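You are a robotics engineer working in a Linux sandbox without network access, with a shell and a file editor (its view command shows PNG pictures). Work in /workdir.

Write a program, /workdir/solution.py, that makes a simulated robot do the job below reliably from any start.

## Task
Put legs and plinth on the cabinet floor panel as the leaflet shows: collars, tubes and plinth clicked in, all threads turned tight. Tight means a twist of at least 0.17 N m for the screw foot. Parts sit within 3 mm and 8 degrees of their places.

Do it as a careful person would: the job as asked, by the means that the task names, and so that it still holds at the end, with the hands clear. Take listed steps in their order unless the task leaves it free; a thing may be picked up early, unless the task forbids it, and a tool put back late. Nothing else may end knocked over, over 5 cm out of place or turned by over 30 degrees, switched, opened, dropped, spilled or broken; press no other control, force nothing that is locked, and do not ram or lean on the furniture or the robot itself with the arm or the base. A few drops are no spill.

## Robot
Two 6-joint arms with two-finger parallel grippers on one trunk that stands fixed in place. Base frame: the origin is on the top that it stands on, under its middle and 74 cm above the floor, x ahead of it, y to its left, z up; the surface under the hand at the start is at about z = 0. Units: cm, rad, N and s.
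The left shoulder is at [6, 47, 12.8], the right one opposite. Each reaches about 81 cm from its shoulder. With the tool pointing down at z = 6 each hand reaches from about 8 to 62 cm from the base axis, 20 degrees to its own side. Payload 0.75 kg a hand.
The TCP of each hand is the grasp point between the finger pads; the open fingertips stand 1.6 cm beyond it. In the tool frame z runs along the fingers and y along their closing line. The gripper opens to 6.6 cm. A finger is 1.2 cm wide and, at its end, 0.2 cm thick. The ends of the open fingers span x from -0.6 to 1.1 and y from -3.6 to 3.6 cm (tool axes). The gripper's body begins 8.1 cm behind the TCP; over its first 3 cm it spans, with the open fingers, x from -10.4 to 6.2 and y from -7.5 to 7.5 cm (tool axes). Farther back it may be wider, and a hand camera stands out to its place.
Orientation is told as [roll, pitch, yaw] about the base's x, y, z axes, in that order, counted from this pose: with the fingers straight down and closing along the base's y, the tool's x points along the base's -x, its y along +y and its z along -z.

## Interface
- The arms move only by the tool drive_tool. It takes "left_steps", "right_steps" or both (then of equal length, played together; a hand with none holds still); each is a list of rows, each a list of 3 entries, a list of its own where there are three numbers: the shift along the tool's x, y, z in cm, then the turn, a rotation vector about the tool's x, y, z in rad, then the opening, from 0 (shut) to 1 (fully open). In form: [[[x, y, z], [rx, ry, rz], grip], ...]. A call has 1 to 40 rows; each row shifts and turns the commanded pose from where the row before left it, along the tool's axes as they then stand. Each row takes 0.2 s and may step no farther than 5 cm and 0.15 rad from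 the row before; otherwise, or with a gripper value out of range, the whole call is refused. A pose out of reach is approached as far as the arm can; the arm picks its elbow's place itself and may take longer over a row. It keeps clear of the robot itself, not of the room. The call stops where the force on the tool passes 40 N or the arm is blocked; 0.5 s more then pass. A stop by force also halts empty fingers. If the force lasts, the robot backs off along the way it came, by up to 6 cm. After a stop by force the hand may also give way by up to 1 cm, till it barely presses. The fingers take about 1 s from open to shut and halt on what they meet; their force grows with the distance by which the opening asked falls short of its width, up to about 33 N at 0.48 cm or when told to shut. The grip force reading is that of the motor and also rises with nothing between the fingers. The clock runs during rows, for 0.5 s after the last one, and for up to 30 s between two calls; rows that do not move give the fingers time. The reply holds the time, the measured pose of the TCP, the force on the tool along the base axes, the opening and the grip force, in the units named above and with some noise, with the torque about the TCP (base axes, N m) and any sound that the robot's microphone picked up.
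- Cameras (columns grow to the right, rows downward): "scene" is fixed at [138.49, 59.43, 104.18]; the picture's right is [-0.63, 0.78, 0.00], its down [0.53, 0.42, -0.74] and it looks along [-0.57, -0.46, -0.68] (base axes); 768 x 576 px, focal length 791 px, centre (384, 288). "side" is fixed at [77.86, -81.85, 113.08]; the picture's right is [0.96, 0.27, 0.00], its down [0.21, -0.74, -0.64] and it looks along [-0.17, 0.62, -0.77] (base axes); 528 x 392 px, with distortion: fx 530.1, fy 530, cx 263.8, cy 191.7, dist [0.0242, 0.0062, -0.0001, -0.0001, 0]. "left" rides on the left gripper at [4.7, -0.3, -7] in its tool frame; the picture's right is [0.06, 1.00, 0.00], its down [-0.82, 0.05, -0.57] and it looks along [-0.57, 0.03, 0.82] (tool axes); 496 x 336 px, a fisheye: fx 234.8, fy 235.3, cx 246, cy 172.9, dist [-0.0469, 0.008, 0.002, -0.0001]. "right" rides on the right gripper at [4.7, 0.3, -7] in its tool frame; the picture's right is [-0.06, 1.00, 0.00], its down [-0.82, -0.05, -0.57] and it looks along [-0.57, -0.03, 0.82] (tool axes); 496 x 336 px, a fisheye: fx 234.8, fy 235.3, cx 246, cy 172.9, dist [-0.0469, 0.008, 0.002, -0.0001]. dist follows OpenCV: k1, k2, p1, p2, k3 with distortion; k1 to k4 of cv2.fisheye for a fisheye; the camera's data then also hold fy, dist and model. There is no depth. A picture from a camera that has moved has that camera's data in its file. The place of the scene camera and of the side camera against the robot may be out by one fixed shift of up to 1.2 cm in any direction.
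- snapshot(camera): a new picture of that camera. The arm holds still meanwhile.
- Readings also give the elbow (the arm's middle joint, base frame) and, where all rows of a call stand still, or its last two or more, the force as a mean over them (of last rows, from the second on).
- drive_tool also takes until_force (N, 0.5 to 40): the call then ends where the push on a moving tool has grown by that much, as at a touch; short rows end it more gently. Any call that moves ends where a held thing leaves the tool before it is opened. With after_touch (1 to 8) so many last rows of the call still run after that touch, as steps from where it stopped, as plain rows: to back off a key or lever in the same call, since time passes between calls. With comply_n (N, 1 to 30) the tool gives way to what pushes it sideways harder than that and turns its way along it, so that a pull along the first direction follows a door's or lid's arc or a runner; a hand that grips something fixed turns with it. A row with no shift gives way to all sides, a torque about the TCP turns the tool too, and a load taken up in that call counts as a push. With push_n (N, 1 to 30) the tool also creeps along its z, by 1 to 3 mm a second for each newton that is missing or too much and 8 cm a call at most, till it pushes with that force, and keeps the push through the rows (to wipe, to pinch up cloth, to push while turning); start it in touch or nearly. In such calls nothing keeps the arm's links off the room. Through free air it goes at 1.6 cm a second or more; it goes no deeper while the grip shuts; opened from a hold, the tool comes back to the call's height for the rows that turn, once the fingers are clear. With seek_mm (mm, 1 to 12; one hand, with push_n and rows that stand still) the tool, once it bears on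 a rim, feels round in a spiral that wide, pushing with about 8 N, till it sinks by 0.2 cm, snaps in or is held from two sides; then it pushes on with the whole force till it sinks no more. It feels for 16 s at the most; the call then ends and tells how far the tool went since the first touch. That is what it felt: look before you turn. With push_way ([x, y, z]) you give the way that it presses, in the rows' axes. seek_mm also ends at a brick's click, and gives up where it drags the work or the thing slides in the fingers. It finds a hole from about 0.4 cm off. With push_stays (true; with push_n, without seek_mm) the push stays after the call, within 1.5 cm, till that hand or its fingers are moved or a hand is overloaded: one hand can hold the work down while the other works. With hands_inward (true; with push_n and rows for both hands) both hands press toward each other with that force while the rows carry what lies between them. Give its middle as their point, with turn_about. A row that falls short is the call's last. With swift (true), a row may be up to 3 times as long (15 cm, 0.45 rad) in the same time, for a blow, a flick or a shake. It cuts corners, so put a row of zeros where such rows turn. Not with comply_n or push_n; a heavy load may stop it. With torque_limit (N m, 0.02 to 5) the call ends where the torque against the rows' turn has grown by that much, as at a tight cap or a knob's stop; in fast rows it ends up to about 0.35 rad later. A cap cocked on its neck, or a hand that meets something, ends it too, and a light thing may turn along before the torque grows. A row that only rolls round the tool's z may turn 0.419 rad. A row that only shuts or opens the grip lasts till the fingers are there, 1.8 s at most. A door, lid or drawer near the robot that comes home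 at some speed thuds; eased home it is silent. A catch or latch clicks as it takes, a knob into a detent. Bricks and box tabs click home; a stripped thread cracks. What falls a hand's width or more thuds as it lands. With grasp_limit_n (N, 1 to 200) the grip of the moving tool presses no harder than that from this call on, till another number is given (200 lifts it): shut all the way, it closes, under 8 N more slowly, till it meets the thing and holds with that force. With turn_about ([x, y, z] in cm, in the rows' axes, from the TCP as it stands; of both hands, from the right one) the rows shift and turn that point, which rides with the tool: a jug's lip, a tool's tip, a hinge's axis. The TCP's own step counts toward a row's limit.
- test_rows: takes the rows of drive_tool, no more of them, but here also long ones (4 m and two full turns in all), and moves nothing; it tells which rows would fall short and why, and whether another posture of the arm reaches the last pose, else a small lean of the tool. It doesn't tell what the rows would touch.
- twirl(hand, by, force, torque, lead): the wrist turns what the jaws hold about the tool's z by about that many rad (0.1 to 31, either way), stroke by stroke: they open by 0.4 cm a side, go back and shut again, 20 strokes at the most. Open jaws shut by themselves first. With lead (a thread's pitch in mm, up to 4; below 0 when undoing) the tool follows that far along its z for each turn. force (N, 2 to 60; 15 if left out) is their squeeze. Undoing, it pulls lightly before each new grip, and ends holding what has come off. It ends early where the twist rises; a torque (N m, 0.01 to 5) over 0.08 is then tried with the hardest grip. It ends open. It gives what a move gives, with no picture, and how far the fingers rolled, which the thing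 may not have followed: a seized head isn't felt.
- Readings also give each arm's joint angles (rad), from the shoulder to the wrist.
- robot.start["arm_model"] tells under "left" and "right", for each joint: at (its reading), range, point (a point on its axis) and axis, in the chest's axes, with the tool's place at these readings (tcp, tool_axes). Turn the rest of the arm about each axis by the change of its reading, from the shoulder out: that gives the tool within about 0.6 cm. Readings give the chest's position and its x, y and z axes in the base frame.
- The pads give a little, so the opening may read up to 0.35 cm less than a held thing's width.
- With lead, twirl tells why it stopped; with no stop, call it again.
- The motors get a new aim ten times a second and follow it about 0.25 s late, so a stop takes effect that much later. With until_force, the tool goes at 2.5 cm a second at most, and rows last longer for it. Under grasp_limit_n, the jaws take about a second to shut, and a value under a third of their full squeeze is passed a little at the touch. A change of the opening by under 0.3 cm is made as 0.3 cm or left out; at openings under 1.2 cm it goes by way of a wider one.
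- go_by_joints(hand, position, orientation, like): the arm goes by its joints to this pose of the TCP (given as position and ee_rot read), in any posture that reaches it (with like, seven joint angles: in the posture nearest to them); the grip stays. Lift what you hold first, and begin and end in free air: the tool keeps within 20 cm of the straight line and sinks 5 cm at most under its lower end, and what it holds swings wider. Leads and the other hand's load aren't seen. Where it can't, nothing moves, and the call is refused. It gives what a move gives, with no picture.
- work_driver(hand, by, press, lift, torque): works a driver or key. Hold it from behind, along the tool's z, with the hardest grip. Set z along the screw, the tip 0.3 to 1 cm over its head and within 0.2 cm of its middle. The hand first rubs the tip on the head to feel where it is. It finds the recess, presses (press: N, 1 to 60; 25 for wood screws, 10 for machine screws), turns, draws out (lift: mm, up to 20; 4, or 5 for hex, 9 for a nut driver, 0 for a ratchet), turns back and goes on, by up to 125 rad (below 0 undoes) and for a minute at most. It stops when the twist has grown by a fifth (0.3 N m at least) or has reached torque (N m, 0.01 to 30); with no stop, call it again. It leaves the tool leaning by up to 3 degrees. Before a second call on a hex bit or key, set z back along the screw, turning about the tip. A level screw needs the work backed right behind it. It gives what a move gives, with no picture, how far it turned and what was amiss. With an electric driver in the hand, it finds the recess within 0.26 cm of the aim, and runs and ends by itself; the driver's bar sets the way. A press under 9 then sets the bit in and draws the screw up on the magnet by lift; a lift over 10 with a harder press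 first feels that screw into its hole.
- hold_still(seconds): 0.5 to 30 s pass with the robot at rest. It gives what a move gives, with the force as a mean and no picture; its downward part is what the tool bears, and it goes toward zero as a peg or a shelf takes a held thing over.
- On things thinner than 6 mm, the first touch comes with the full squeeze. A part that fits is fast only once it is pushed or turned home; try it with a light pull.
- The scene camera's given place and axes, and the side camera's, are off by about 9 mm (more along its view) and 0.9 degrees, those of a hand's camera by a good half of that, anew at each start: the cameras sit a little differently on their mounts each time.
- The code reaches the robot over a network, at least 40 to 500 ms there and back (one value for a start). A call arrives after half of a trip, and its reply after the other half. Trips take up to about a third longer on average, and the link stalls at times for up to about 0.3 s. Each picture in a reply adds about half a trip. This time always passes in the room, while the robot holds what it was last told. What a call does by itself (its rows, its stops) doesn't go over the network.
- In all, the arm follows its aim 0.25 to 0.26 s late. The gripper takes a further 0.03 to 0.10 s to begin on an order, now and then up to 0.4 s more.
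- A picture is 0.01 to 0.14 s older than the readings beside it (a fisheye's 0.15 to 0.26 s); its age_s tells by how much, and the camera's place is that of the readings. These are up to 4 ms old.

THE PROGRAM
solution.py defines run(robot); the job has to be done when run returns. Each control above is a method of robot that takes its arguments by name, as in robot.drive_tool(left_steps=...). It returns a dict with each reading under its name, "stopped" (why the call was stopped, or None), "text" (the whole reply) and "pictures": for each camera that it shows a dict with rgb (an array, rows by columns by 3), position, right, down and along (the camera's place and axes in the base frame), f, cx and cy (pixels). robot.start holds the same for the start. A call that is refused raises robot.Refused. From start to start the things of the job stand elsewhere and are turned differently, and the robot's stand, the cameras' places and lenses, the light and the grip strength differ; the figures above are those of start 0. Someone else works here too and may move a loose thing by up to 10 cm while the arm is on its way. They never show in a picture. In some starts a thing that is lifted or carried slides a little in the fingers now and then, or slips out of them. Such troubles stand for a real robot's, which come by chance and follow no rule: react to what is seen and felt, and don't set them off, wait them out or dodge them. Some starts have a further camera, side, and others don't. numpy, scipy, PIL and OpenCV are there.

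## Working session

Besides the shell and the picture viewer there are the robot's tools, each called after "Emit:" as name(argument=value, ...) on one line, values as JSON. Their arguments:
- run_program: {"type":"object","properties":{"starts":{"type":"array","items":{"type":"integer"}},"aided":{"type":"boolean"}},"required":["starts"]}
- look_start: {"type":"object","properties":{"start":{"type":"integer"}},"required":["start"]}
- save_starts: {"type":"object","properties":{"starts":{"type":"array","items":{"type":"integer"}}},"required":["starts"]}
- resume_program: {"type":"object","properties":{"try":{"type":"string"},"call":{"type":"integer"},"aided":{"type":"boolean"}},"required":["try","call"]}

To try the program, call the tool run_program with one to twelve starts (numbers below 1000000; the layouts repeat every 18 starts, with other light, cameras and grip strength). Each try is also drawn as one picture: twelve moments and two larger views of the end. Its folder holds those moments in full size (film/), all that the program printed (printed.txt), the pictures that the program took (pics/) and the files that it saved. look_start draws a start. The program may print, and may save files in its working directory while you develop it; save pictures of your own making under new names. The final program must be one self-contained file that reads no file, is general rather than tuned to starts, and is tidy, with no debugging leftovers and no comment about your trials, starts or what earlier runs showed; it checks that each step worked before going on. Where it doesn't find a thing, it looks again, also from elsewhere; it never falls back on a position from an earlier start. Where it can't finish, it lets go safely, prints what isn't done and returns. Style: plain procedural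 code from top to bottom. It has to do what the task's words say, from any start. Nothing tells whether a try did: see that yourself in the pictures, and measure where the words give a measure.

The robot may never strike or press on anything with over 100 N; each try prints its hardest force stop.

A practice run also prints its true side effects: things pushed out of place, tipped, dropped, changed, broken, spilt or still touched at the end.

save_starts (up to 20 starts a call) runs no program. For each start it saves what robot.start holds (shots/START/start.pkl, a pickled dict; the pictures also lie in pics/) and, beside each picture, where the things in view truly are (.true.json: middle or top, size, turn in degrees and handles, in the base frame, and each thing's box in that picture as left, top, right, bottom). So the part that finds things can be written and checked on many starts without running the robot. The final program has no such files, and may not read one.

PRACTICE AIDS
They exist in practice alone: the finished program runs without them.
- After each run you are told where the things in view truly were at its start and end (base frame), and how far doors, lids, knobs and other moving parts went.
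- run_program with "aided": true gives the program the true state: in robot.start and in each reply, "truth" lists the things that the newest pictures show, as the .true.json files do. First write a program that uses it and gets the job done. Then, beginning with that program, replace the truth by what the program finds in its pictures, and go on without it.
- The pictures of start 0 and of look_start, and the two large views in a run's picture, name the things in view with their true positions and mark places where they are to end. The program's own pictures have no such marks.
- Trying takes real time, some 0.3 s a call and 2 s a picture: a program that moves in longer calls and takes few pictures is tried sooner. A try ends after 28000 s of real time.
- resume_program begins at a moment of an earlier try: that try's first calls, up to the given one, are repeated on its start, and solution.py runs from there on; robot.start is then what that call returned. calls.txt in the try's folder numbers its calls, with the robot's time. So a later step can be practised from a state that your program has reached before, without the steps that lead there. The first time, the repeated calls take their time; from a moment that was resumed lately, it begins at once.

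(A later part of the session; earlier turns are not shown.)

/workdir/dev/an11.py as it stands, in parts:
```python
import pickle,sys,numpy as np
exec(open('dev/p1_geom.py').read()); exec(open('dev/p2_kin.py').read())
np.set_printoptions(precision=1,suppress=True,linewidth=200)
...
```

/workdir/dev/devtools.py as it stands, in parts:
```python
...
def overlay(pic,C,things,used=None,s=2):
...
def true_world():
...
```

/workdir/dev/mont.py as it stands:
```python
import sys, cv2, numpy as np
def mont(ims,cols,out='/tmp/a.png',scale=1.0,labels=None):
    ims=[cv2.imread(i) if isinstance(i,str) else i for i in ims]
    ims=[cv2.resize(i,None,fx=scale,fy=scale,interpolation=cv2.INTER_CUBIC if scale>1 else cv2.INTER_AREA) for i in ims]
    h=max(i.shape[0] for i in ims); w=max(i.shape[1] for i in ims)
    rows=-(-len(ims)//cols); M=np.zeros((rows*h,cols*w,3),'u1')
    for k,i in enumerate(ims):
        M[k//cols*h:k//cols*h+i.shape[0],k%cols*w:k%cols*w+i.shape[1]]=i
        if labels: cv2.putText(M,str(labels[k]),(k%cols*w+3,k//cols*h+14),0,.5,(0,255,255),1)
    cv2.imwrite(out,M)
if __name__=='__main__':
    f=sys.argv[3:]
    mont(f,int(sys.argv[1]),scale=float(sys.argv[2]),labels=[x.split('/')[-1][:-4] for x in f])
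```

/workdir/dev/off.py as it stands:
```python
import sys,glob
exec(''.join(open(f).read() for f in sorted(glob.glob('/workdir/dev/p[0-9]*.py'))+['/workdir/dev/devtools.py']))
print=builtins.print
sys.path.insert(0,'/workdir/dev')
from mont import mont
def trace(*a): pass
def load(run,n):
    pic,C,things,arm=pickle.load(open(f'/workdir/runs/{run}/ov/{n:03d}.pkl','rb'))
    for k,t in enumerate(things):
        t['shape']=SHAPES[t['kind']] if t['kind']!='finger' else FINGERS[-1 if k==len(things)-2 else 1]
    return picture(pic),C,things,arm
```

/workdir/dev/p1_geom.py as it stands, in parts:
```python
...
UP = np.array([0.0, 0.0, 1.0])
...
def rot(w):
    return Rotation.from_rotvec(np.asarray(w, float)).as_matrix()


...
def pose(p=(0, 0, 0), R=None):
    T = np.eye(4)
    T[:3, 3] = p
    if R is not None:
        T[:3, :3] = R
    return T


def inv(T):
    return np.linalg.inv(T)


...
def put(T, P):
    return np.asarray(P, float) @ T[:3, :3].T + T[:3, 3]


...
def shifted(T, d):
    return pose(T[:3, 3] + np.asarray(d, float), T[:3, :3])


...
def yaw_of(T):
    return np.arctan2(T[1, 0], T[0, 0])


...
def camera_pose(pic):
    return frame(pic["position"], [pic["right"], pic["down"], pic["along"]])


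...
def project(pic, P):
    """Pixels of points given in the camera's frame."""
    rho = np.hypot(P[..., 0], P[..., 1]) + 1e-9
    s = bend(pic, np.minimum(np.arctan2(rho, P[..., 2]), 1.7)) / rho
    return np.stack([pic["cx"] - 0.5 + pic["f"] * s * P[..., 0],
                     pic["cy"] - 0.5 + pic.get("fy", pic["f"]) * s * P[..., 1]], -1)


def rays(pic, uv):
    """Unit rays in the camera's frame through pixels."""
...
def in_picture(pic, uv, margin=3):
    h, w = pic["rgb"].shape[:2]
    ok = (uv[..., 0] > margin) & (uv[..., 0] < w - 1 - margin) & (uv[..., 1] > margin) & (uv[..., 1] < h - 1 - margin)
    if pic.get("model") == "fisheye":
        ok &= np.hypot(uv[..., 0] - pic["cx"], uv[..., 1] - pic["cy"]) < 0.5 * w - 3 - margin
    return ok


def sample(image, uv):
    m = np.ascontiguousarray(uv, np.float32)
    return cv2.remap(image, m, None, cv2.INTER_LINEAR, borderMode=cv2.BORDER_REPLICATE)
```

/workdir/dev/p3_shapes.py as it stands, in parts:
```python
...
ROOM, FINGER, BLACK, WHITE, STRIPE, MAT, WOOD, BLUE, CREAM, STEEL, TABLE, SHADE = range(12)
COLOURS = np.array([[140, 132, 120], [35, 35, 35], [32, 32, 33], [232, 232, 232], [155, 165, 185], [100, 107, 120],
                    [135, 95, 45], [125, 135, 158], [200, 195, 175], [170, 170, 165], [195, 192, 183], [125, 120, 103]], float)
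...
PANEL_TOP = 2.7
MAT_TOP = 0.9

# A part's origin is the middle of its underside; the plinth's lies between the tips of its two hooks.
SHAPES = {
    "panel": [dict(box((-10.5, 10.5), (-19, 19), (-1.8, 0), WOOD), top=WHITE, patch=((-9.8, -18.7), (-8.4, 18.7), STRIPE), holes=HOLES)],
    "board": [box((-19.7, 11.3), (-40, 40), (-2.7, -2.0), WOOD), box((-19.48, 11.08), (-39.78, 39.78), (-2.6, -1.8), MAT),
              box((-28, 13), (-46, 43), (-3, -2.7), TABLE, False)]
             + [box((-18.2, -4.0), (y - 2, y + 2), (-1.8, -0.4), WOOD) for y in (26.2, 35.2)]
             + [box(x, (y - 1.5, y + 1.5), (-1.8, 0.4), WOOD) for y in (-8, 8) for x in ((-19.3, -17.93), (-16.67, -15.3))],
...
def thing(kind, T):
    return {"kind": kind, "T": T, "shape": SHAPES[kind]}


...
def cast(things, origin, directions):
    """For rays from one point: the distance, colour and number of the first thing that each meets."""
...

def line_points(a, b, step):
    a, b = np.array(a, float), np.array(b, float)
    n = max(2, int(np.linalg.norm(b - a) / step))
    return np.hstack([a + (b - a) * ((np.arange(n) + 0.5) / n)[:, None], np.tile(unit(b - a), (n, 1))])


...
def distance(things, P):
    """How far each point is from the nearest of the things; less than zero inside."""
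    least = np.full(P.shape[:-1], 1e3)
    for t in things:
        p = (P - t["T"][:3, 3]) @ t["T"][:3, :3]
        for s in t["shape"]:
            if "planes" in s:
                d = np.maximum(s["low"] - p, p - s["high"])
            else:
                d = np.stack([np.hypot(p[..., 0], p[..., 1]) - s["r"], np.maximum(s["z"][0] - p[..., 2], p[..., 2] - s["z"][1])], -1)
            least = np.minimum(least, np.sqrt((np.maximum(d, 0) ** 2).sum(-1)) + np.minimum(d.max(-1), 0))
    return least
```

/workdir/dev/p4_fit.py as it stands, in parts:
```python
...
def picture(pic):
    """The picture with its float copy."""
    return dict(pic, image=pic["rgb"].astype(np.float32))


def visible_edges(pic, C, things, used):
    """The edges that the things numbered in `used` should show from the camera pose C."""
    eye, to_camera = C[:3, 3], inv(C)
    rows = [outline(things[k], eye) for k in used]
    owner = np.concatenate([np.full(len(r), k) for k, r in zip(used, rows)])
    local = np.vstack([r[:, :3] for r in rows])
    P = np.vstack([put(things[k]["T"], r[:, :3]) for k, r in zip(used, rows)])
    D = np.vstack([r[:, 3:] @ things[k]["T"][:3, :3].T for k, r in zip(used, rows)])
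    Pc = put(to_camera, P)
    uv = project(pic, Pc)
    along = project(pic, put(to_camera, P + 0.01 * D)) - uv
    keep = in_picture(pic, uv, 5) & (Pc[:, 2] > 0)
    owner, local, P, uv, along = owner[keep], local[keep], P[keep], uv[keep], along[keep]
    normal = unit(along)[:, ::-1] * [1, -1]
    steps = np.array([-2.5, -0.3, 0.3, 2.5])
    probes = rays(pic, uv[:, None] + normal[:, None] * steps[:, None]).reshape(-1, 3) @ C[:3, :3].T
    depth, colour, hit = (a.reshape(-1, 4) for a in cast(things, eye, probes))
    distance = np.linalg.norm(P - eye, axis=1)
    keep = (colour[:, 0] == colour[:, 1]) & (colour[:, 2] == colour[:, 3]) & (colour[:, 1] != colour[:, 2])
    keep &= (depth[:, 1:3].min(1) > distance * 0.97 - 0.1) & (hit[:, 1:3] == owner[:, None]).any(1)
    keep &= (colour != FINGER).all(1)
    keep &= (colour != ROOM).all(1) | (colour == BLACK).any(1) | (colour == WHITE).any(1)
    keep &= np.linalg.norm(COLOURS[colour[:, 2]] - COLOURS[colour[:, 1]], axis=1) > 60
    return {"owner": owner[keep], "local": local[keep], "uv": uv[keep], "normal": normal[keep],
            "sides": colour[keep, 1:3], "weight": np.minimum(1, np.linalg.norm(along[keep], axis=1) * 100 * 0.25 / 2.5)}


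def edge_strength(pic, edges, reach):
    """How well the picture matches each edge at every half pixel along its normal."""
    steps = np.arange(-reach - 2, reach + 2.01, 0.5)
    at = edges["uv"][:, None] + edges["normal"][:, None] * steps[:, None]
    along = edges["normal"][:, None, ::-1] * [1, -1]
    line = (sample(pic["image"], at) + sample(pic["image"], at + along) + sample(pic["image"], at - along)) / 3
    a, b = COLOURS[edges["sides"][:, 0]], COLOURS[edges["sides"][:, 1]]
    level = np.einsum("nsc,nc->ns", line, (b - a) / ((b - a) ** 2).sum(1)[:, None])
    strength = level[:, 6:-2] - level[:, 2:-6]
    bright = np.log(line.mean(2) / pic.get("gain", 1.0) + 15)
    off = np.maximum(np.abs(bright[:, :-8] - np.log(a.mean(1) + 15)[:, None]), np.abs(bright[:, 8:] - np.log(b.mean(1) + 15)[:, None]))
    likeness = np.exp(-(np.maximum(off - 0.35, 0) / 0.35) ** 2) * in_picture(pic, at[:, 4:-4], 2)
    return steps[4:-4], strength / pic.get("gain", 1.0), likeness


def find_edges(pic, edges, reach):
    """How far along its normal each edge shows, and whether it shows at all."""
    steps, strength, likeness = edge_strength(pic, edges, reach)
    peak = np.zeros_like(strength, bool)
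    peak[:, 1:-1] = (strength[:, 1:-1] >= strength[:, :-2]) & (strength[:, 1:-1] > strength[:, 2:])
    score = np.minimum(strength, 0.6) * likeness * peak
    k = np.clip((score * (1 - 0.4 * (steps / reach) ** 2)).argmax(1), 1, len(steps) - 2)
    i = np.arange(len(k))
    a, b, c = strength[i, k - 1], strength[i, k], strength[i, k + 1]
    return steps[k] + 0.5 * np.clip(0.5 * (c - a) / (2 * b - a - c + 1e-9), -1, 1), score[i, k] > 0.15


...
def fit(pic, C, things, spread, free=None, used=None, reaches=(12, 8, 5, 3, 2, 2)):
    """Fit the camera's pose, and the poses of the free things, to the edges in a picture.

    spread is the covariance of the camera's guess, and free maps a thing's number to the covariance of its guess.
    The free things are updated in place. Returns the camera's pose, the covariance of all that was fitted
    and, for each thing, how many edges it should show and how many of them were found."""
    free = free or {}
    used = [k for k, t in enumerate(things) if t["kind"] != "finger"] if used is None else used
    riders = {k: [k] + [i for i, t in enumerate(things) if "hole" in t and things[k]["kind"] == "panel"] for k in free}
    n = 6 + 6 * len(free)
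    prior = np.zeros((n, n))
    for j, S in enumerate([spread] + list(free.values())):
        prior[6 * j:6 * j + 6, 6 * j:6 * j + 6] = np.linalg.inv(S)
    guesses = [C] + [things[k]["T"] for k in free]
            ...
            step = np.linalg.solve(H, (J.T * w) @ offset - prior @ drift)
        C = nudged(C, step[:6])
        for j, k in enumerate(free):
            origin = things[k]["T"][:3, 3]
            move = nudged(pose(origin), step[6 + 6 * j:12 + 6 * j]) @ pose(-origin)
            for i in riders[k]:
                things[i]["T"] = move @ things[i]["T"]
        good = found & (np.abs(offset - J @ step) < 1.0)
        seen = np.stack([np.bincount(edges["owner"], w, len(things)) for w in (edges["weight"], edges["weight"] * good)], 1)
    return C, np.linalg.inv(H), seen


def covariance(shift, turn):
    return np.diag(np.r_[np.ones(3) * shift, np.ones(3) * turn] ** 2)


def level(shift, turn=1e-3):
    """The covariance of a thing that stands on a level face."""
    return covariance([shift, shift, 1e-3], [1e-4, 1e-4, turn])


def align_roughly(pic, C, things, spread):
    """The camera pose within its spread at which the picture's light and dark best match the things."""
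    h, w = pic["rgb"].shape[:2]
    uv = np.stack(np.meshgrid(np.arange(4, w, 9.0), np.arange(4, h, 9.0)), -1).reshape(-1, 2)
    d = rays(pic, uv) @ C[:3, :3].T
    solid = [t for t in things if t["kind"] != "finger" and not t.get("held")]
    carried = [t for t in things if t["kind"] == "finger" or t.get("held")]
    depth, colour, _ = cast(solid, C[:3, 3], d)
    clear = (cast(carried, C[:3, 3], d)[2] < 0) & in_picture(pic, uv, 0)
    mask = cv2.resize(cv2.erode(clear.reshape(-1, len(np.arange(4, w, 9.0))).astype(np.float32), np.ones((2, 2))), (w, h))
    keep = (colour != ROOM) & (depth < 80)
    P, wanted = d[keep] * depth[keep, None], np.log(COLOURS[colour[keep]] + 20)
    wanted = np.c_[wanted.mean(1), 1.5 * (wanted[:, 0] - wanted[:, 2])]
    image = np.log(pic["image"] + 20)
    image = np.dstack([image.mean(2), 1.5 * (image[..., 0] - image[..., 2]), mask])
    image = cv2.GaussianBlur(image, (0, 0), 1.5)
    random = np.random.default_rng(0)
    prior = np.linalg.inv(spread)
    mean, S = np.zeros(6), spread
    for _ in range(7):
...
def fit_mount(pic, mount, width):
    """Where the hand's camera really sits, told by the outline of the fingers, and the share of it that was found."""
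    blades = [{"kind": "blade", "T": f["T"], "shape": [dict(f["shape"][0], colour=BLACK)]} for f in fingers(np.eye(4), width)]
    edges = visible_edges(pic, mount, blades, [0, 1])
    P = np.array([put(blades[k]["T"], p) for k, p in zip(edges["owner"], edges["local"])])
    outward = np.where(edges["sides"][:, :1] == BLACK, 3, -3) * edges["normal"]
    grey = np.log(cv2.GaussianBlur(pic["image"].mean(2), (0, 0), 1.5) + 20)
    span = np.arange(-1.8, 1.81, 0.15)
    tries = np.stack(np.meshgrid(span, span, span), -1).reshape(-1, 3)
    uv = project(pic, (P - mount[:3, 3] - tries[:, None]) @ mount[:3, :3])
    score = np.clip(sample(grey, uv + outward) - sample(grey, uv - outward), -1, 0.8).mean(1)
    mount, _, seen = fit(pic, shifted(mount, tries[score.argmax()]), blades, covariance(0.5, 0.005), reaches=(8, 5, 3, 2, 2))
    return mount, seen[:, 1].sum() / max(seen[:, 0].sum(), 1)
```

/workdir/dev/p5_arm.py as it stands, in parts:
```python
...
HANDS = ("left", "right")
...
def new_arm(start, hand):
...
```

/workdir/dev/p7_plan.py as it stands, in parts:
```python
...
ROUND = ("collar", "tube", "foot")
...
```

View /tmp/a.png

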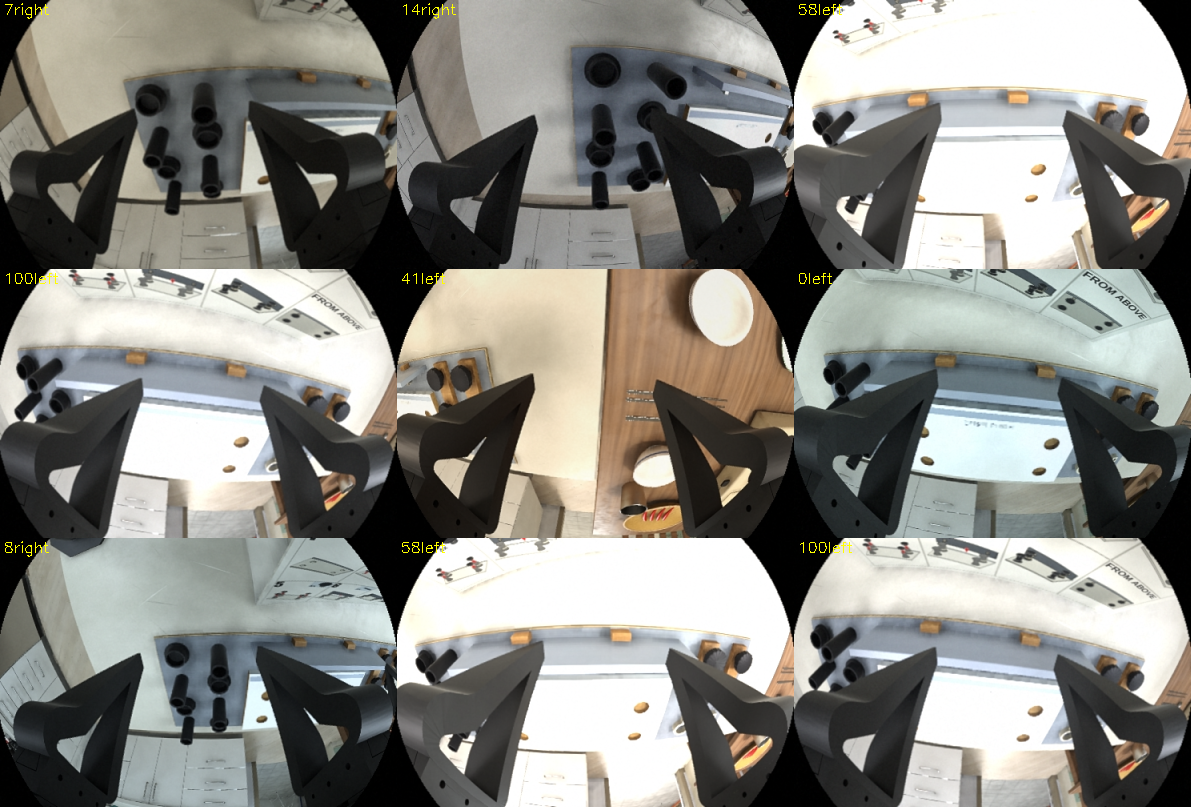

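```bash
cd /workdir; cp -r dev /tmp/dev_backup_1; python3 - <<'E'
def sub(p, pairs):
    s=open(p).read()
    for a,b in pairs:
        assert s.count(a)==1,(p,a,s.count(a))
        s=s.replace(a,b)
    open(p,'w').write(s)
sub('dev/p1_geom.py',[('''def sample(image, uv):
''','''def pixel_grid(pic, step):
    h, w = pic["rgb"].shape[:2]
    return np.stack(np.meshgrid(np.arange((step - 1) / 2, w, step), np.arange((step - 1) / 2, h, step)), -1)


def sample(image, uv):
''')])
sub('dev/p3_shapes.py',[('''d = np.stack([np.hypot(p[..., 0], p[..., 1]) - s["r"], np.maximum(s["z"][0] - p[..., 2], p[..., 2] - s["z"][1])], -1)''',
'''r = np.hypot(p[..., 0], p[..., 1])
                d = np.stack([np.maximum(r - s["r"], s["bore"] - r) if s["bore"] else r - s["r"],
                              np.maximum(s["z"][0] - p[..., 2], p[..., 2] - s["z"][1])], -1)'''),
('''def line_points(''','''def render(pic, C, things, uv):
    """What the camera at C should show at some pixels: distances, colours and the things' numbers."""
    return [a.reshape(uv.shape[:-1]) for a in cast(things, C[:3, 3], rays(pic, uv.reshape(-1, 2)) @ C[:3, :3].T)]


def line_points(''')])
sub('dev/p4_fit.py',[('''    """The picture with its float copy."""
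    return dict(pic, image=pic["rgb"].astype(np.float32))
''','''    """The picture with its float copy, its gain in each channel and the colours that things should have in it."""
    return dict(pic, image=pic["rgb"].astype(np.float32), gain=np.ones(3), colours=COLOURS)


def judge_light(pic, C, things, before=1.0):
    """Set a picture's gain and colours by how bright it shows the mat, the panel and the plinth."""
    uv = pixel_grid(pic, 10)
    colour = render(pic, C, things, uv)[1]
    known = np.isin(colour, (MAT, WHITE, BLUE)) & in_picture(pic, uv)
    gains = np.geomspace(0.5, 2.6, 120)
    wanted = np.minimum(COLOURS[colour[known]] * gains[:, None, None], 255)
    misfit = np.minimum(np.log(wanted / (sample(pic["image"], uv)[known] + 1)) ** 2, 0.2) * (1 + (colour[known, None] == MAT))
    pic["gain"] = gains[(misfit.sum(1) + 3 * np.log(gains[:, None] / before) ** 2).argmin(0)]
    pic["colours"] = np.minimum(COLOURS * pic["gain"], 255)
'''),
('''    probes = rays(pic, uv[:, None] + normal[:, None] * steps[:, None]).reshape(-1, 3) @ C[:3, :3].T
    depth, colour, hit = (a.reshape(-1, 4) for a in cast(things, eye, probes))
    distance = np.linalg.norm(P - eye, axis=1)
''','''    depth, colour, hit = render(pic, C, things, uv[:, None] + normal[:, None] * steps[:, None])
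'''),
('''> distance * 0.97 - 0.1)''','''> np.linalg.norm(P - eye, axis=1) * 0.97 - 0.1)'''),
('''    keep &= (colour != ROOM).all(1) | (colour == BLACK).any(1) | (colour == WHITE).any(1)
    keep &= np.linalg.norm(COLOURS[colour[:, 2]] - COLOURS[colour[:, 1]], axis=1) > 60
''','''    keep &= (colour != ROOM).all(1) | np.isin(colour, (BLACK, WHITE)).any(1)
    keep &= np.linalg.norm(pic["colours"][colour[:, 2]] - pic["colours"][colour[:, 1]], axis=1) > 55 * min(1, pic["gain"].mean())
'''),
('''a, b = COLOURS[edges["sides"][:, 0]], COLOURS[edges["sides"][:, 1]]''','''a, b = pic["colours"][edges["sides"][:, 0]], pic["colours"][edges["sides"][:, 1]]'''),
('''np.log(line.mean(2) / pic.get("gain", 1.0) + 15)''','''np.log(line.mean(2) + 15)'''),
('''strength / pic.get("gain", 1.0), likeness''','''strength, likeness'''),
('''    and, for each thing, how many edges it should show and how many of them were found."""''','''    and, for each thing, how many edges it should show against known things and how many of them were found."""'''),
('''        seen = np.stack([np.bincount(edges["owner"], w, len(things)) for w in (edges["weight"], edges["weight"] * good)], 1)
''','''        sure = edges["weight"] * (edges["sides"] != ROOM).all(1)
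        seen = np.stack([np.bincount(edges["owner"], w, len(things)) for w in (sure, sure * good)], 1)
'''),
('''def covariance(shift''','''def share(seen):
    return seen[..., 1].sum() / max(seen[..., 0].sum(), 1)


def covariance(shift'''),
('''    uv = np.stack(np.meshgrid(np.arange(4, w, 9.0), np.arange(4, h, 9.0)), -1).reshape(-1, 2)
    d = rays(pic, uv) @ C[:3, :3].T
''','''    uv = pixel_grid(pic, 9)
'''),
('''    depth, colour, _ = cast(solid, C[:3, 3], d)
    clear = (cast(carried, C[:3, 3], d)[2] < 0) & in_picture(pic, uv, 0)
    mask = cv2.resize(cv2.erode(clear.reshape(-1, len(np.arange(4, w, 9.0))).astype(np.float32), np.ones((2, 2))), (w, h))
''','''    depth, colour, _ = render(pic, C, solid, uv)
    clear = (render(pic, C, carried, uv)[2] < 0) & in_picture(pic, uv, 0)
    mask = cv2.resize(cv2.erode(clear.astype(np.float32), np.ones((2, 2))), (w, h))
'''),
('''P, wanted = d[keep] * depth[keep, None],''','''P, wanted = rays(pic, uv[keep]) @ C[:3, :3].T * depth[keep, None],'''),
('''    mount, _, seen = fit(pic, shifted(mount, tries[score.argmax()]), blades, covariance(0.5, 0.005), reaches=(8, 5, 3, 2, 2))
    return mount, seen[:, 1].sum() / max(seen[:, 0].sum(), 1)
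''','''    best = score.argmax()
    pic = dict(pic, colours=COLOURS.copy())
    pic["colours"][[BLACK, ROOM]] = np.median(sample(pic["image"], np.stack([uv[best] - outward, uv[best] + outward])), 1)
    mount = fit(pic, shifted(mount, tries[best]), blades, covariance(0.5, 0.005), reaches=(8, 5, 3, 2, 2))[0]
    edges = visible_edges(pic, mount, blades, [0, 1])
    if len(edges["uv"]) < 5:
        return mount, 0.0
    offset, found = find_edges(pic, edges, 2)
    return mount, np.mean(found & (np.abs(offset) < 1))
''')])
E
cat > dev/p75_find.py <<'E'

# ---------------------------------------------------------------- finding the kit and its loose parts

KIT = {"collar": 4, "tube": 4, "clip": 2, "foot": 4}


def guess_panel(pic, C):
    """The poses at which the picture, seen from above, is most like a white panel on a darker ground."""
    xs, ys, span = np.arange(0, 110, 0.5), np.arange(-70, 70, 0.5), np.arange(-24, 24.1, 0.5)
    uv = project(pic, put(inv(C), np.stack(np.broadcast_arrays(xs[:, None], ys, PANEL_TOP), -1)))
    image = np.log(sample(pic["image"].mean(2), uv) + 20)
    image += np.random.default_rng(0).normal(0, 0.05, image.shape).astype(np.float32)
    peaks = []
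    for yaw in np.radians(np.arange(0, 180, 4)):
        p = np.abs(np.stack(np.broadcast_arrays(span[:, None], span, 0), -1) @ rot(UP * yaw))
        beyond = np.maximum(p[..., 0] - 10.5, p[..., 1] - 19)
        score = cv2.matchTemplate(image, np.float32(beyond < 0), cv2.TM_CCOEFF_NORMED, mask=np.float32(beyond < 2))
        i, j = np.unravel_index(np.nanargmax(score), score.shape)
        peaks.append((score[i, j], xs[i] + 24, ys[j] + 24, yaw))
    return [pose([x, y, PANEL_TOP], rot(UP * (yaw + flip))) for _, x, y, yaw in sorted(peaks)[-2:] for flip in (0, np.pi)]


def find_kit(pic):
    """The panel, the board under it and the plinth in the board's stand as one picture shows them, or None."""
    spread, fits = covariance(1.2, 0.02), []
    for T in guess_panel(pic, camera_pose(pic)):
        kit = [{"kind": "board", "T": T, "shape": SHAPES["panel"] + SHAPES["board"]}]
        judge_light(pic, camera_pose(pic), kit)
        C, _, seen = fit(pic, camera_pose(pic), kit, spread, {0: level(2, 0.1)}, reaches=(16, 12, 8, 5, 3, 2, 2))
        fits.append((seen[0, 1], C, kit[0]["T"]))
    _, C, T = max(fits, key=lambda f: f[0])
    things = [thing("panel", T), thing("board", T), thing("plinth", T @ pose(IN_STAND))]
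    judge_light(pic, C, things)
    seen = fit(pic, C, things, spread, {0: level(1, 0.03), 2: level(0.5, 0.005)})[2]
    trace("kit", None, T[:3, 3], np.degrees(yaw_of(T)), [round(f[0]) for f in fits], seen.round().tolist(), pic["gain"])
    return things if share(seen[0]) > 0.55 and seen[:, 1].sum() > 60 else None


def tints(view):
    """For each pixel of a view: how black it is, how creamy, and how far off the known things lie behind it."""
    pic, C, things = view
    h, w = pic["rgb"].shape[:2]
    depth, colour, _ = render(pic, C, things, pixel_grid(pic, 4))
    depth = np.where(cv2.dilate(np.uint8(colour == FINGER), np.ones((5, 5))), 0, depth)
    image = cv2.GaussianBlur(pic["image"], (0, 0), 0.7)
    rgb = image / pic["gain"]
    bright = rgb.mean(2)
    warmth = (rgb[..., 0] - rgb[..., 2]) / (bright + 20)
    creamy = np.clip(warmth / 0.04 - 0.5, 0, 1) * np.clip((0.5 - warmth) / 0.1, 0, 1) * np.clip(bright / 20 - 3, 0, 1)
    on_mat = cv2.resize(np.float32(colour == MAT), (w, h))
    creamy = np.maximum(creamy, on_mat * np.clip((image.min(2) / pic["colours"][MAT].min() - 1.25) / 0.15, 0, 1))
    return np.dstack([np.clip((72 - bright) / 24, 0, 1), creamy,
                      cv2.resize(np.float32(depth), (w, h), interpolation=cv2.INTER_NEAREST)]).astype(np.float32)


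def filled(sights, P, tint):
    """For points: how well a tint shows there in the view that shows it least, and whether any view sees them."""
    least, seen = np.ones(P.shape[:-1]), np.zeros(P.shape[:-1], bool)
    for pic, C, image in sights:
        p = put(inv(C), P)
        uv = project(pic, p)
        got = np.vstack([sample(image, uv[i:i + 30000]) for i in range(0, len(uv), 30000)])
        sees = in_picture(pic, uv) & (np.linalg.norm(p, axis=-1) < got[..., 2])
        least, seen = np.where(sees, np.minimum(least, got[..., tint]), least), seen | sees
    return least * seen, seen


def probe_points(kind):
    """Points just under a part's skin, and points in the air close round it."""
    P = np.random.default_rng(0).uniform([-5.5, -4, 0.2], [4, 4, 9.5], (30000, 3))
    d = distance([thing(kind, np.eye(4))], P)
    return P[(d > -0.45) & (d < -0.12)][:100], P[(d > 0.4) & (d < 1.1)][:120]


def footing(job, P):
    """Points brought down on what they stand on: the panel, the mat or the table."""
    P = P * [1, 1, 0] + (job["board"]["T"][2, 3] - PANEL_TOP) * UP
    for t, solid in ((job["board"], SHAPES["board"][1]), (job["panel"], SHAPES["panel"][0])):
        p = put(inv(t["T"]), P)[:, :2]
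        P[((p > solid["low"][:2]) & (p < solid["high"][:2])).all(1), 2] = t["T"][2, 3] + solid["high"][2]
    return P


def candidates(job, sights, kind):
    """The places, with their scores, at which the views may show a standing part of a kind."""
    body, air = probe_points(kind)
    tint = int(kind == "clip")
    P = footing(job, put(job["board"]["T"], [(x, y, 0) for x in np.arange(-26, 16, 0.4) for y in np.arange(-48, 48, 0.4)]))
    value, seen = filled(sights, P[:, None] + body[np.hypot(body[:, 0], body[:, 1]) < 2.6][:10], tint)
    P = P[value.sum(1) > np.maximum(0.45 * seen.sum(1), 2)]
    found = []
    for yaw in [0] if kind in ROUND else np.radians(np.arange(0, 360, 15)):
        if len(P):
            R = rot(UP * yaw)
            (a, m), (b, n) = (filled(sights, P[:, None] + points @ R.T, tint) for points in (body, air))
            score = a.sum(1) / np.maximum(m.sum(1), 50) - b.sum(1) / np.maximum(n.sum(1), 1)
            found += [(s, kind, pose(p, R)) for s, p in zip(score, P) if s > 0.3]
    return found


def find_parts(job, views):
    """Add the loose parts that the views show to the job's things, as many as are missing of each kind."""
    sights = [(view[0], view[1], tints(view)) for view in views]
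    found = [c for kind in KIT if missing(job, kind) for c in candidates(job, sights, kind)]
    taken = [t["T"][:2, 3] for t in job["things"] if t["kind"] in KIT]
    for score, kind, T in sorted(found, key=lambda c: -c[0]):
        if missing(job, kind) and all(np.hypot(*(T[:2, 3] - p)) > 3.2 for p in taken):
            job["things"].append(dict(thing(kind, T), spread=level(0.35, 1e-3 if kind in ROUND else 0.15)))
            taken.append(T[:2, 3])
            trace("found", None, kind, T[:3, 3], round(np.degrees(yaw_of(T))), round(score, 2),
                  {k: round(max([c[0] for c in found if c[1] == k and np.hypot(*(c[2][:2, 3] - T[:2, 3])) < 3], default=0), 2) for k in KIT if k != kind})


def missing(job, kind):
    return KIT[kind] - sum(t["kind"] == kind for t in job["things"])
E
python3 - <<'E'
p='/workdir/dev/p3_shapes.py'; s=open(p).read()
s=s.replace("MAT_TOP = 0.9\n","MAT_TOP = 0.9\nIN_STAND = np.array([-15.1, 0, 0.9])\n"); open(p,'w').write(s)
E
cat > dev/t7.py <<'E'
exec(open('/workdir/dev/off.py').read())
def trace(w,a,*r): print('  ',w,*r,end=' ')
import time
for s in sorted(int(f.split('/')[-2]) for f in glob.glob('/workdir/shots/*/start.pkl')):
    st=pickle.load(open(f'/workdir/shots/{s}/start.pkl','rb'))
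    print(s,end='')
    t=time.time(); k=find_kit(picture(st['pictures']['scene'])); 
    print('OK' if k else 'FAIL',round(time.time()-t,1),[round(fit_mount(picture(st['pictures'][h]),new_arm(st,h)['mount'],st[h+'_width'])[1],2) for h in HANDS])
E
ls dev/p[0-9]*; timeout 550 python3 dev/t7.py | sed 's/np.float64//g'
```

```text
dev/p1_geom.py
dev/p2_kin.py
dev/p3_shapes.py
dev/p4_fit.py
dev/p5_arm.py
dev/p6_move.py
dev/p75_find.py
dev/p7_plan.py
dev/p8_steps.py
0   kit [60.07  6.42  2.7 ] 0.5562699154173312 [149, 362, 419, 150] [[271.0, 268.0], [234.0, 150.0], [131.0, 61.0]] [1.25 1.81 1.94] OK 1.2 [(0.9), (0.89)]
1   kit [59.18  5.03  2.7 ] -0.1379306552920434 [90, 217, 219, 93] [[148.0, 138.0], [106.0, 76.0], [108.0, 39.0]] [1.25 1.28 1.25] OK 1.2 [(0.94), (0.9)]
2   kit [60.05  4.83  2.7 ] 0.4575694464863554 [434, 198, 434, 175] [[295.0, 291.0], [212.0, 143.0], [130.0, 103.0]] [1.03 1.01 0.96] OK 1.2 [(0.86), (0.92)]
3   kit [57.14  7.03  2.7 ] -0.9084894796239267 [171, 361, 362, 170] [[251.0, 245.0], [164.0, 114.0], [114.0, 71.0]] [1.09 1.04 0.99] OK 1.2 [(0.85), (0.89)]
4   kit [59.97  5.82  2.7 ] 0.6406594322731167 [301, 145, 299, 145] [[237.0, 237.0], [103.0, 58.0], [165.0, 72.0]] [1.21 1.2  1.15] OK 1.2 [(0.82), (0.88)]
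5   kit [58.61  5.17  2.7 ] -0.0045978192745570945 [164, 304, 304, 101] [[222.0, 222.0], [122.0, 85.0], [125.0, 102.0]] [1.03 1.01 0.97] OK 1.3 [(0.94), (0.92)]
6   kit [59.53  5.47  2.7 ] -0.025940605904505892 [340, 121, 339, 121] [[222.0, 220.0], [155.0, 108.0], [160.0, 62.0]] [1.21 1.2  1.07] OK 1.3 [(0.87), (0.79)]
7   kit [58.31  4.53  2.7 ] 0.6837715163103008 [498, 242, 498, 242] [[330.0, 325.0], [200.0, 169.0], [152.0, 118.0]] [0.97 0.95 0.87] OK 1.3 [(0.92), (0.9)]
8   kit [59.5   4.83  2.7 ] 0.25049005751989417 [392, 117, 386, 117] [[266.0, 242.0], [202.0, 143.0], [175.0, 72.0]] [1.3  1.27 1.18] OK 1.3 [(0.86), (0.93)]
9   kit [57.82  6.32  2.7 ] 0.6754974265331817 [202, 109, 66, 53] [[141.0, 139.0], [79.0, 53.0], [124.0, 71.0]] [1.12 1.09 1.06] OK 1.2 [(0.9), (0.94)]
10   kit [58.74  4.35  2.7 ] 0.6979794509629081 [179, 355, 355, 178] [[247.0, 246.0], [149.0, 106.0], [164.0, 94.0]] [1.09 1.15 1.16] OK 1.3 [(0.95), (0.87)]
11   kit [59.32  5.15  2.7 ] 0.2692879923972144 [168, 279, 280, 163] [[209.0, 207.0], [130.0, 78.0], [161.0, 70.0]] [1.32 1.25 1.12] OK 1.3 [(0.87), (0.93)]
12   kit [60.    5.25  2.7 ] -0.03154518430373123 [206, 374, 374, 154] [[274.0, 270.0], [141.0, 105.0], [184.0, 117.0]] [1.12 1.06 0.99] OK 1.2 [(0.93), (0.88)]
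13   kit [ 58.04 -45.28   2.7 ] -90.01184691071522 [41, 57, 28, 59] [[235.0, 59.0], [220.0, 2.0], [135.0, 12.0]] [1.6  1.01 0.82] FAIL 1.2 [(0.93), (0.88)]
14   kit [57.9   4.47  2.7 ] -0.0726346091707657 [99, 353, 363, 146] [[269.0, 249.0], [164.0, 110.0], [184.0, 107.0]] [1.03 1.04 1.03] OK 1.3 [(0.95), (0.81)]
15   kit [59.32  5.28  2.7 ] 0.22888641618928163 [136, 394, 397, 139] [[277.0, 270.0], [184.0, 129.0], [175.0, 93.0]] [1.07 1.12 1.1 ] OK 1.3 [(0.88), (0.93)]
16   kit [61.63  4.34  2.7 ] 1.0059392659850956 [374, 111, 375, 111] [[248.0, 227.0], [195.0, 137.0], [160.0, 65.0]] [1.32 1.23 1.13] OK 1.2 [(0.9), (0.89)]
17   kit [57.22  5.21  2.7 ] -0.019589658125841652 [41, 211, 212, 103] [[155.0, 155.0], [90.0, 51.0], [131.0, 56.0]] [1.16 1.13 1.12] OK 1.2 [(0.9), (0.65)]
18   kit [56.46  5.    2.7 ] 1.285878409615858 [359, 140, 358, 152] [[253.0, 248.0], [134.0, 107.0], [158.0, 86.0]] [1.06 1.06 1.01] OK 1.3 [(0.87), (0.89)]
19   kit [58.18  4.16  2.7 ] -0.14659224070361615 [116, 427, 430, 115] [[281.0, 257.0], [247.0, 168.0], [124.0, 43.0]] [1.16 1.15 1.06] OK 1.3 [(0.9), (0.94)]
20   kit [60.1   4.23  2.7 ] -0.9089630627036369 [175, 464, 467, 178] [[321.0, 319.0], [176.0, 141.0], [149.0, 118.0]] [1.04 1.04 1.01] OK 1.2 [(0.85), (0.88)]
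21   kit [57.45  6.22  2.7 ] -0.5275922444270771 [478, 108, 151, 384] [[309.0, 292.0], [260.0, 177.0], [122.0, 36.0]] [1.41 1.34 1.16] OK 1.3 [(0.75), (0.81)]
22   kit [60.44  5.86  2.7 ] -0.004813386154051181 [114, 410, 409, 114] [[275.0, 252.0], [219.0, 150.0], [182.0, 72.0]] [1.36 1.34 1.25] OK 1.3 [(0.94), (0.77)]
23   kit [59.71  4.2   2.7 ] -0.08604884985812888 [116, 346, 345, 116] [[247.0, 247.0], [161.0, 97.0], [180.0, 98.0]] [1.06 1.06 1.01] OK 1.2 [(0.88), (0.93)]
41   kit [58.05  5.03  2.7 ] 0.7363169122757598 [339, 189, 337, 110] [[241.0, 232.0], [149.0, 109.0], [174.0, 103.0]] [1.21 1.15 1.03] OK 1.2 [(0.98), (0.94)]
58   kit [58.34  5.36  2.7 ] -0.3623621840972081 [205, 407, 408, 200] [[281.0, 265.0], [195.0, 151.0], [125.0, 97.0]] [1.03 0.97 0.92] OK 1.2 [(0.89), (0.88)]
77   kit [59.33  6.84  2.7 ] -0.4900048846242453 [119, 329, 329, 119] [[253.0, 250.0], [143.0, 80.0], [177.0, 96.0]] [1.16 1.15 1.09] OK 1.3 [(0.92), (0.87)]
100   kit [58.63  5.06  2.7 ] 0.7278210456816772 [385, 124, 385, 123] [[261.0, 248.0], [175.0, 138.0], [168.0, 88.0]] [1.3  1.34 1.27] OK 1.3 [(0.89), (0.81)]
213   kit [57.98  6.35  2.7 ] -0.5548996585627209 [112, 338, 339, 113] [[270.0, 265.0], [128.0, 79.0], [169.0, 70.0]] [1.13 1.13 1.06] OK 1.3 [(0.85), (0.95)]
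999   kit [ 57.34 -47.18   2.7 ] -90.21625299654085 [50, 89, 72, 89] [[247.0, 86.0], [191.0, 4.0], [125.0, 10.0]] [1.27 0.96 0.81] FAIL 1.2 [(0.81), (0.89)]
4321   kit [59.35  4.68  2.7 ] -0.4602236105439321 [181, 440, 439, 192] [[312.0, 304.0], [172.0, 128.0], [141.0, 100.0]] [1.03 1.03 1.  ] OK 1.4 [(0.85), (0.94)]
27182   kit [58.2   4.43  2.7 ] -0.16851197806339863 [327, 158, 327, 158] [[228.0, 228.0], [148.0, 99.0], [154.0, 64.0]] [1.28 1.27 1.2 ] OK 1.4 [(0.89), (0.81)]
31337   kit [ 56.89 -46.09   2.7 ] 89.81282882516592 [59, 51, 61, 51] [[189.0, 46.0], [111.0, 3.0], [52.0, 8.0]] [1.2  0.91 0.77] FAIL 1.3 [(0.89), (0.88)]
55555   kit [58.21  3.74  2.7 ] -0.5020207768147116 [136, 355, 357, 136] [[253.0, 253.0], [158.0, 97.0], [145.0, 56.0]] [1.27 1.16 1.01] OK 1.2 [(0.92), (0.9)]
123456   kit [60.16  5.03  2.7 ] 0.4765502736224309 [379, 109, 375, 109] [[252.0, 242.0], [176.0, 130.0], [165.0, 65.0]] [1.27 1.27 1.21] OK 1.3 [(0.83), (0.87)]
700001   kit [57.69  6.04  2.7 ] -0.8752049426439664 [112, 385, 391, 112] [[272.0, 249.0], [201.0, 133.0], [180.0, 77.0]] [1.13 1.16 1.13] OK 1.4 [(0.89), (0.9)]
812345   kit [58.38  5.59  2.7 ] -0.6022959036822524 [159, 300, 301, 159] [[209.0, 209.0], [124.0, 85.0], [144.0, 58.0]] [1.23 1.18 1.06] OK 1.2 [(0.96), (0.98)]
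900017   kit [59.89  4.58  2.7 ] 0.6381205938710556 [112, 475, 478, 112] [[292.0, 288.0], [268.0, 188.0], [71.0, 41.0]] [1.01 0.99 0.89] OK 1.3 [(0.87), (0.88)]
```

```bash
cd /workdir; cat > dev/sub.py <<'E'
def sub(p, pairs):
    p='/workdir/dev/'+p
    s=open(p).read()
    for a,b in pairs:
        assert s.count(a)==1,(p,a,s.count(a))
        s=s.replace(a,b)
    open(p,'w').write(s)
E
mv dev/p75_find.py dev/p4b_find.py; ls dev/p[0-9]*; cd dev; python3 - <<'E'
from sub import sub
sub('p4b_find.py',[('''    peaks = []
    for yaw in np.radians(np.arange(0, 180, 4)):
''','''    yaws, scores, poses = np.radians(np.arange(0, 180, 4)), [], []
    for yaw in yaws:
'''),('''        score = cv2.matchTemplate(image, np.float32(beyond < 0), cv2.TM_CCOEFF_NORMED, mask=np.float32(beyond < 2))
        i, j = np.unravel_index(np.nanargmax(score), score.shape)
        peaks.append((score[i, j], xs[i] + 24, ys[j] + 24, yaw))
    return [pose([x, y, PANEL_TOP], rot(UP * (yaw + flip))) for _, x, y, yaw in sorted(peaks)[-2:] for flip in (0, np.pi)]
''','''        scores.append(cv2.matchTemplate(image, np.float32(beyond < 0), cv2.TM_CCOEFF_NORMED, mask=np.float32(beyond < 2)))
    scores = np.nan_to_num(scores)
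    for _ in range(4):
        k, i, j = np.unravel_index(scores.argmax(), scores.shape)
        scores[:, max(i - 24, 0):i + 24, max(j - 24, 0):j + 24] = -1
        poses += [pose([xs[i] + 24, ys[j] + 24, PANEL_TOP], rot(UP * (yaws[k] + flip))) for flip in (0, np.pi)]
    return poses
''')])
E
cd ..; timeout 550 python3 dev/t7.py | sed 's/np.float64//g' | grep -E "FAIL|^(13|999|31337|9|21) "; cat > dev/t8.py <<'E'
exec(open('/workdir/dev/off.py').read())
ims=[]
for s in (1,6,19,21):
    st=pickle.load(open(f'/workdir/shots/{s}/start.pkl','rb')); pic=picture(st['pictures']['scene']); W=true_world()
    judge_light(pic,camera_pose(pic),W)
    C=fit(pic,camera_pose(pic),W,covariance(1.2,.02),reaches=(24,16,12,8,5,3,2,2))[0]
    u=project(pic,put(inv(C),[43,5.5,6])).astype(int)
    ims.append(overlay(pic,C,W,[len(W)-1],3)[max(0,u[1]-100)*3:(u[1]+100)*3,max(0,u[0]-100)*3:(u[0]+100)*3])
mont(ims,2)
E
python3 dev/t8.py
```

```text
dev/p1_geom.py
dev/p2_kin.py
dev/p3_shapes.py
dev/p4_fit.py
dev/p4b_find.py
dev/p5_arm.py
dev/p6_move.py
dev/p7_plan.py
dev/p8_steps.py
9   kit [57.82  6.32  2.7 ] 0.6754974265331817 [66, 53, 202, 109, 7, 17, 64, 31] [[141.0, 139.0], [79.0, 53.0], [124.0, 71.0]] [1.12 1.09 1.06] OK 1.8 [(0.9), (0.94)]
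13   kit [66.95  6.11  2.7 ] -0.06231651243073266 [28, 59, 37, 49, 75, 67, 68, 38] [[172.0, 33.0], [107.0, 51.0], [106.0, 27.0]] [1.25 1.16 1.04] FAIL 1.9 [(0.93), (0.88)]
21   kit [57.33  6.5   2.7 ] -0.723597251512773 [151, 384, 22, 11, 25, 14, 118, 59] [[309.0, 291.0], [260.0, 178.0], [122.0, 38.0]] [1.41 1.34 1.16] OK 1.6 [(0.75), (0.81)]
999   kit [59.28  6.23  2.7 ] 0.3794490010829299 [72, 89, 34, 47, 222, 94, 26, 49] [[161.0, 154.0], [97.0, 65.0], [103.0, 55.0]] [1.16 1.15 1.1 ] OK 1.6 [(0.81), (0.89)]
31337   kit [58.13  6.3   2.7 ] 0.19913842562020598 [61, 51, 209, 108, 6, 17, 36, 26] [[140.0, 138.0], [93.0, 67.0], [87.0, 49.0]] [1.12 1.07 1.01] OK 1.7 [(0.89), (0.88)]
```

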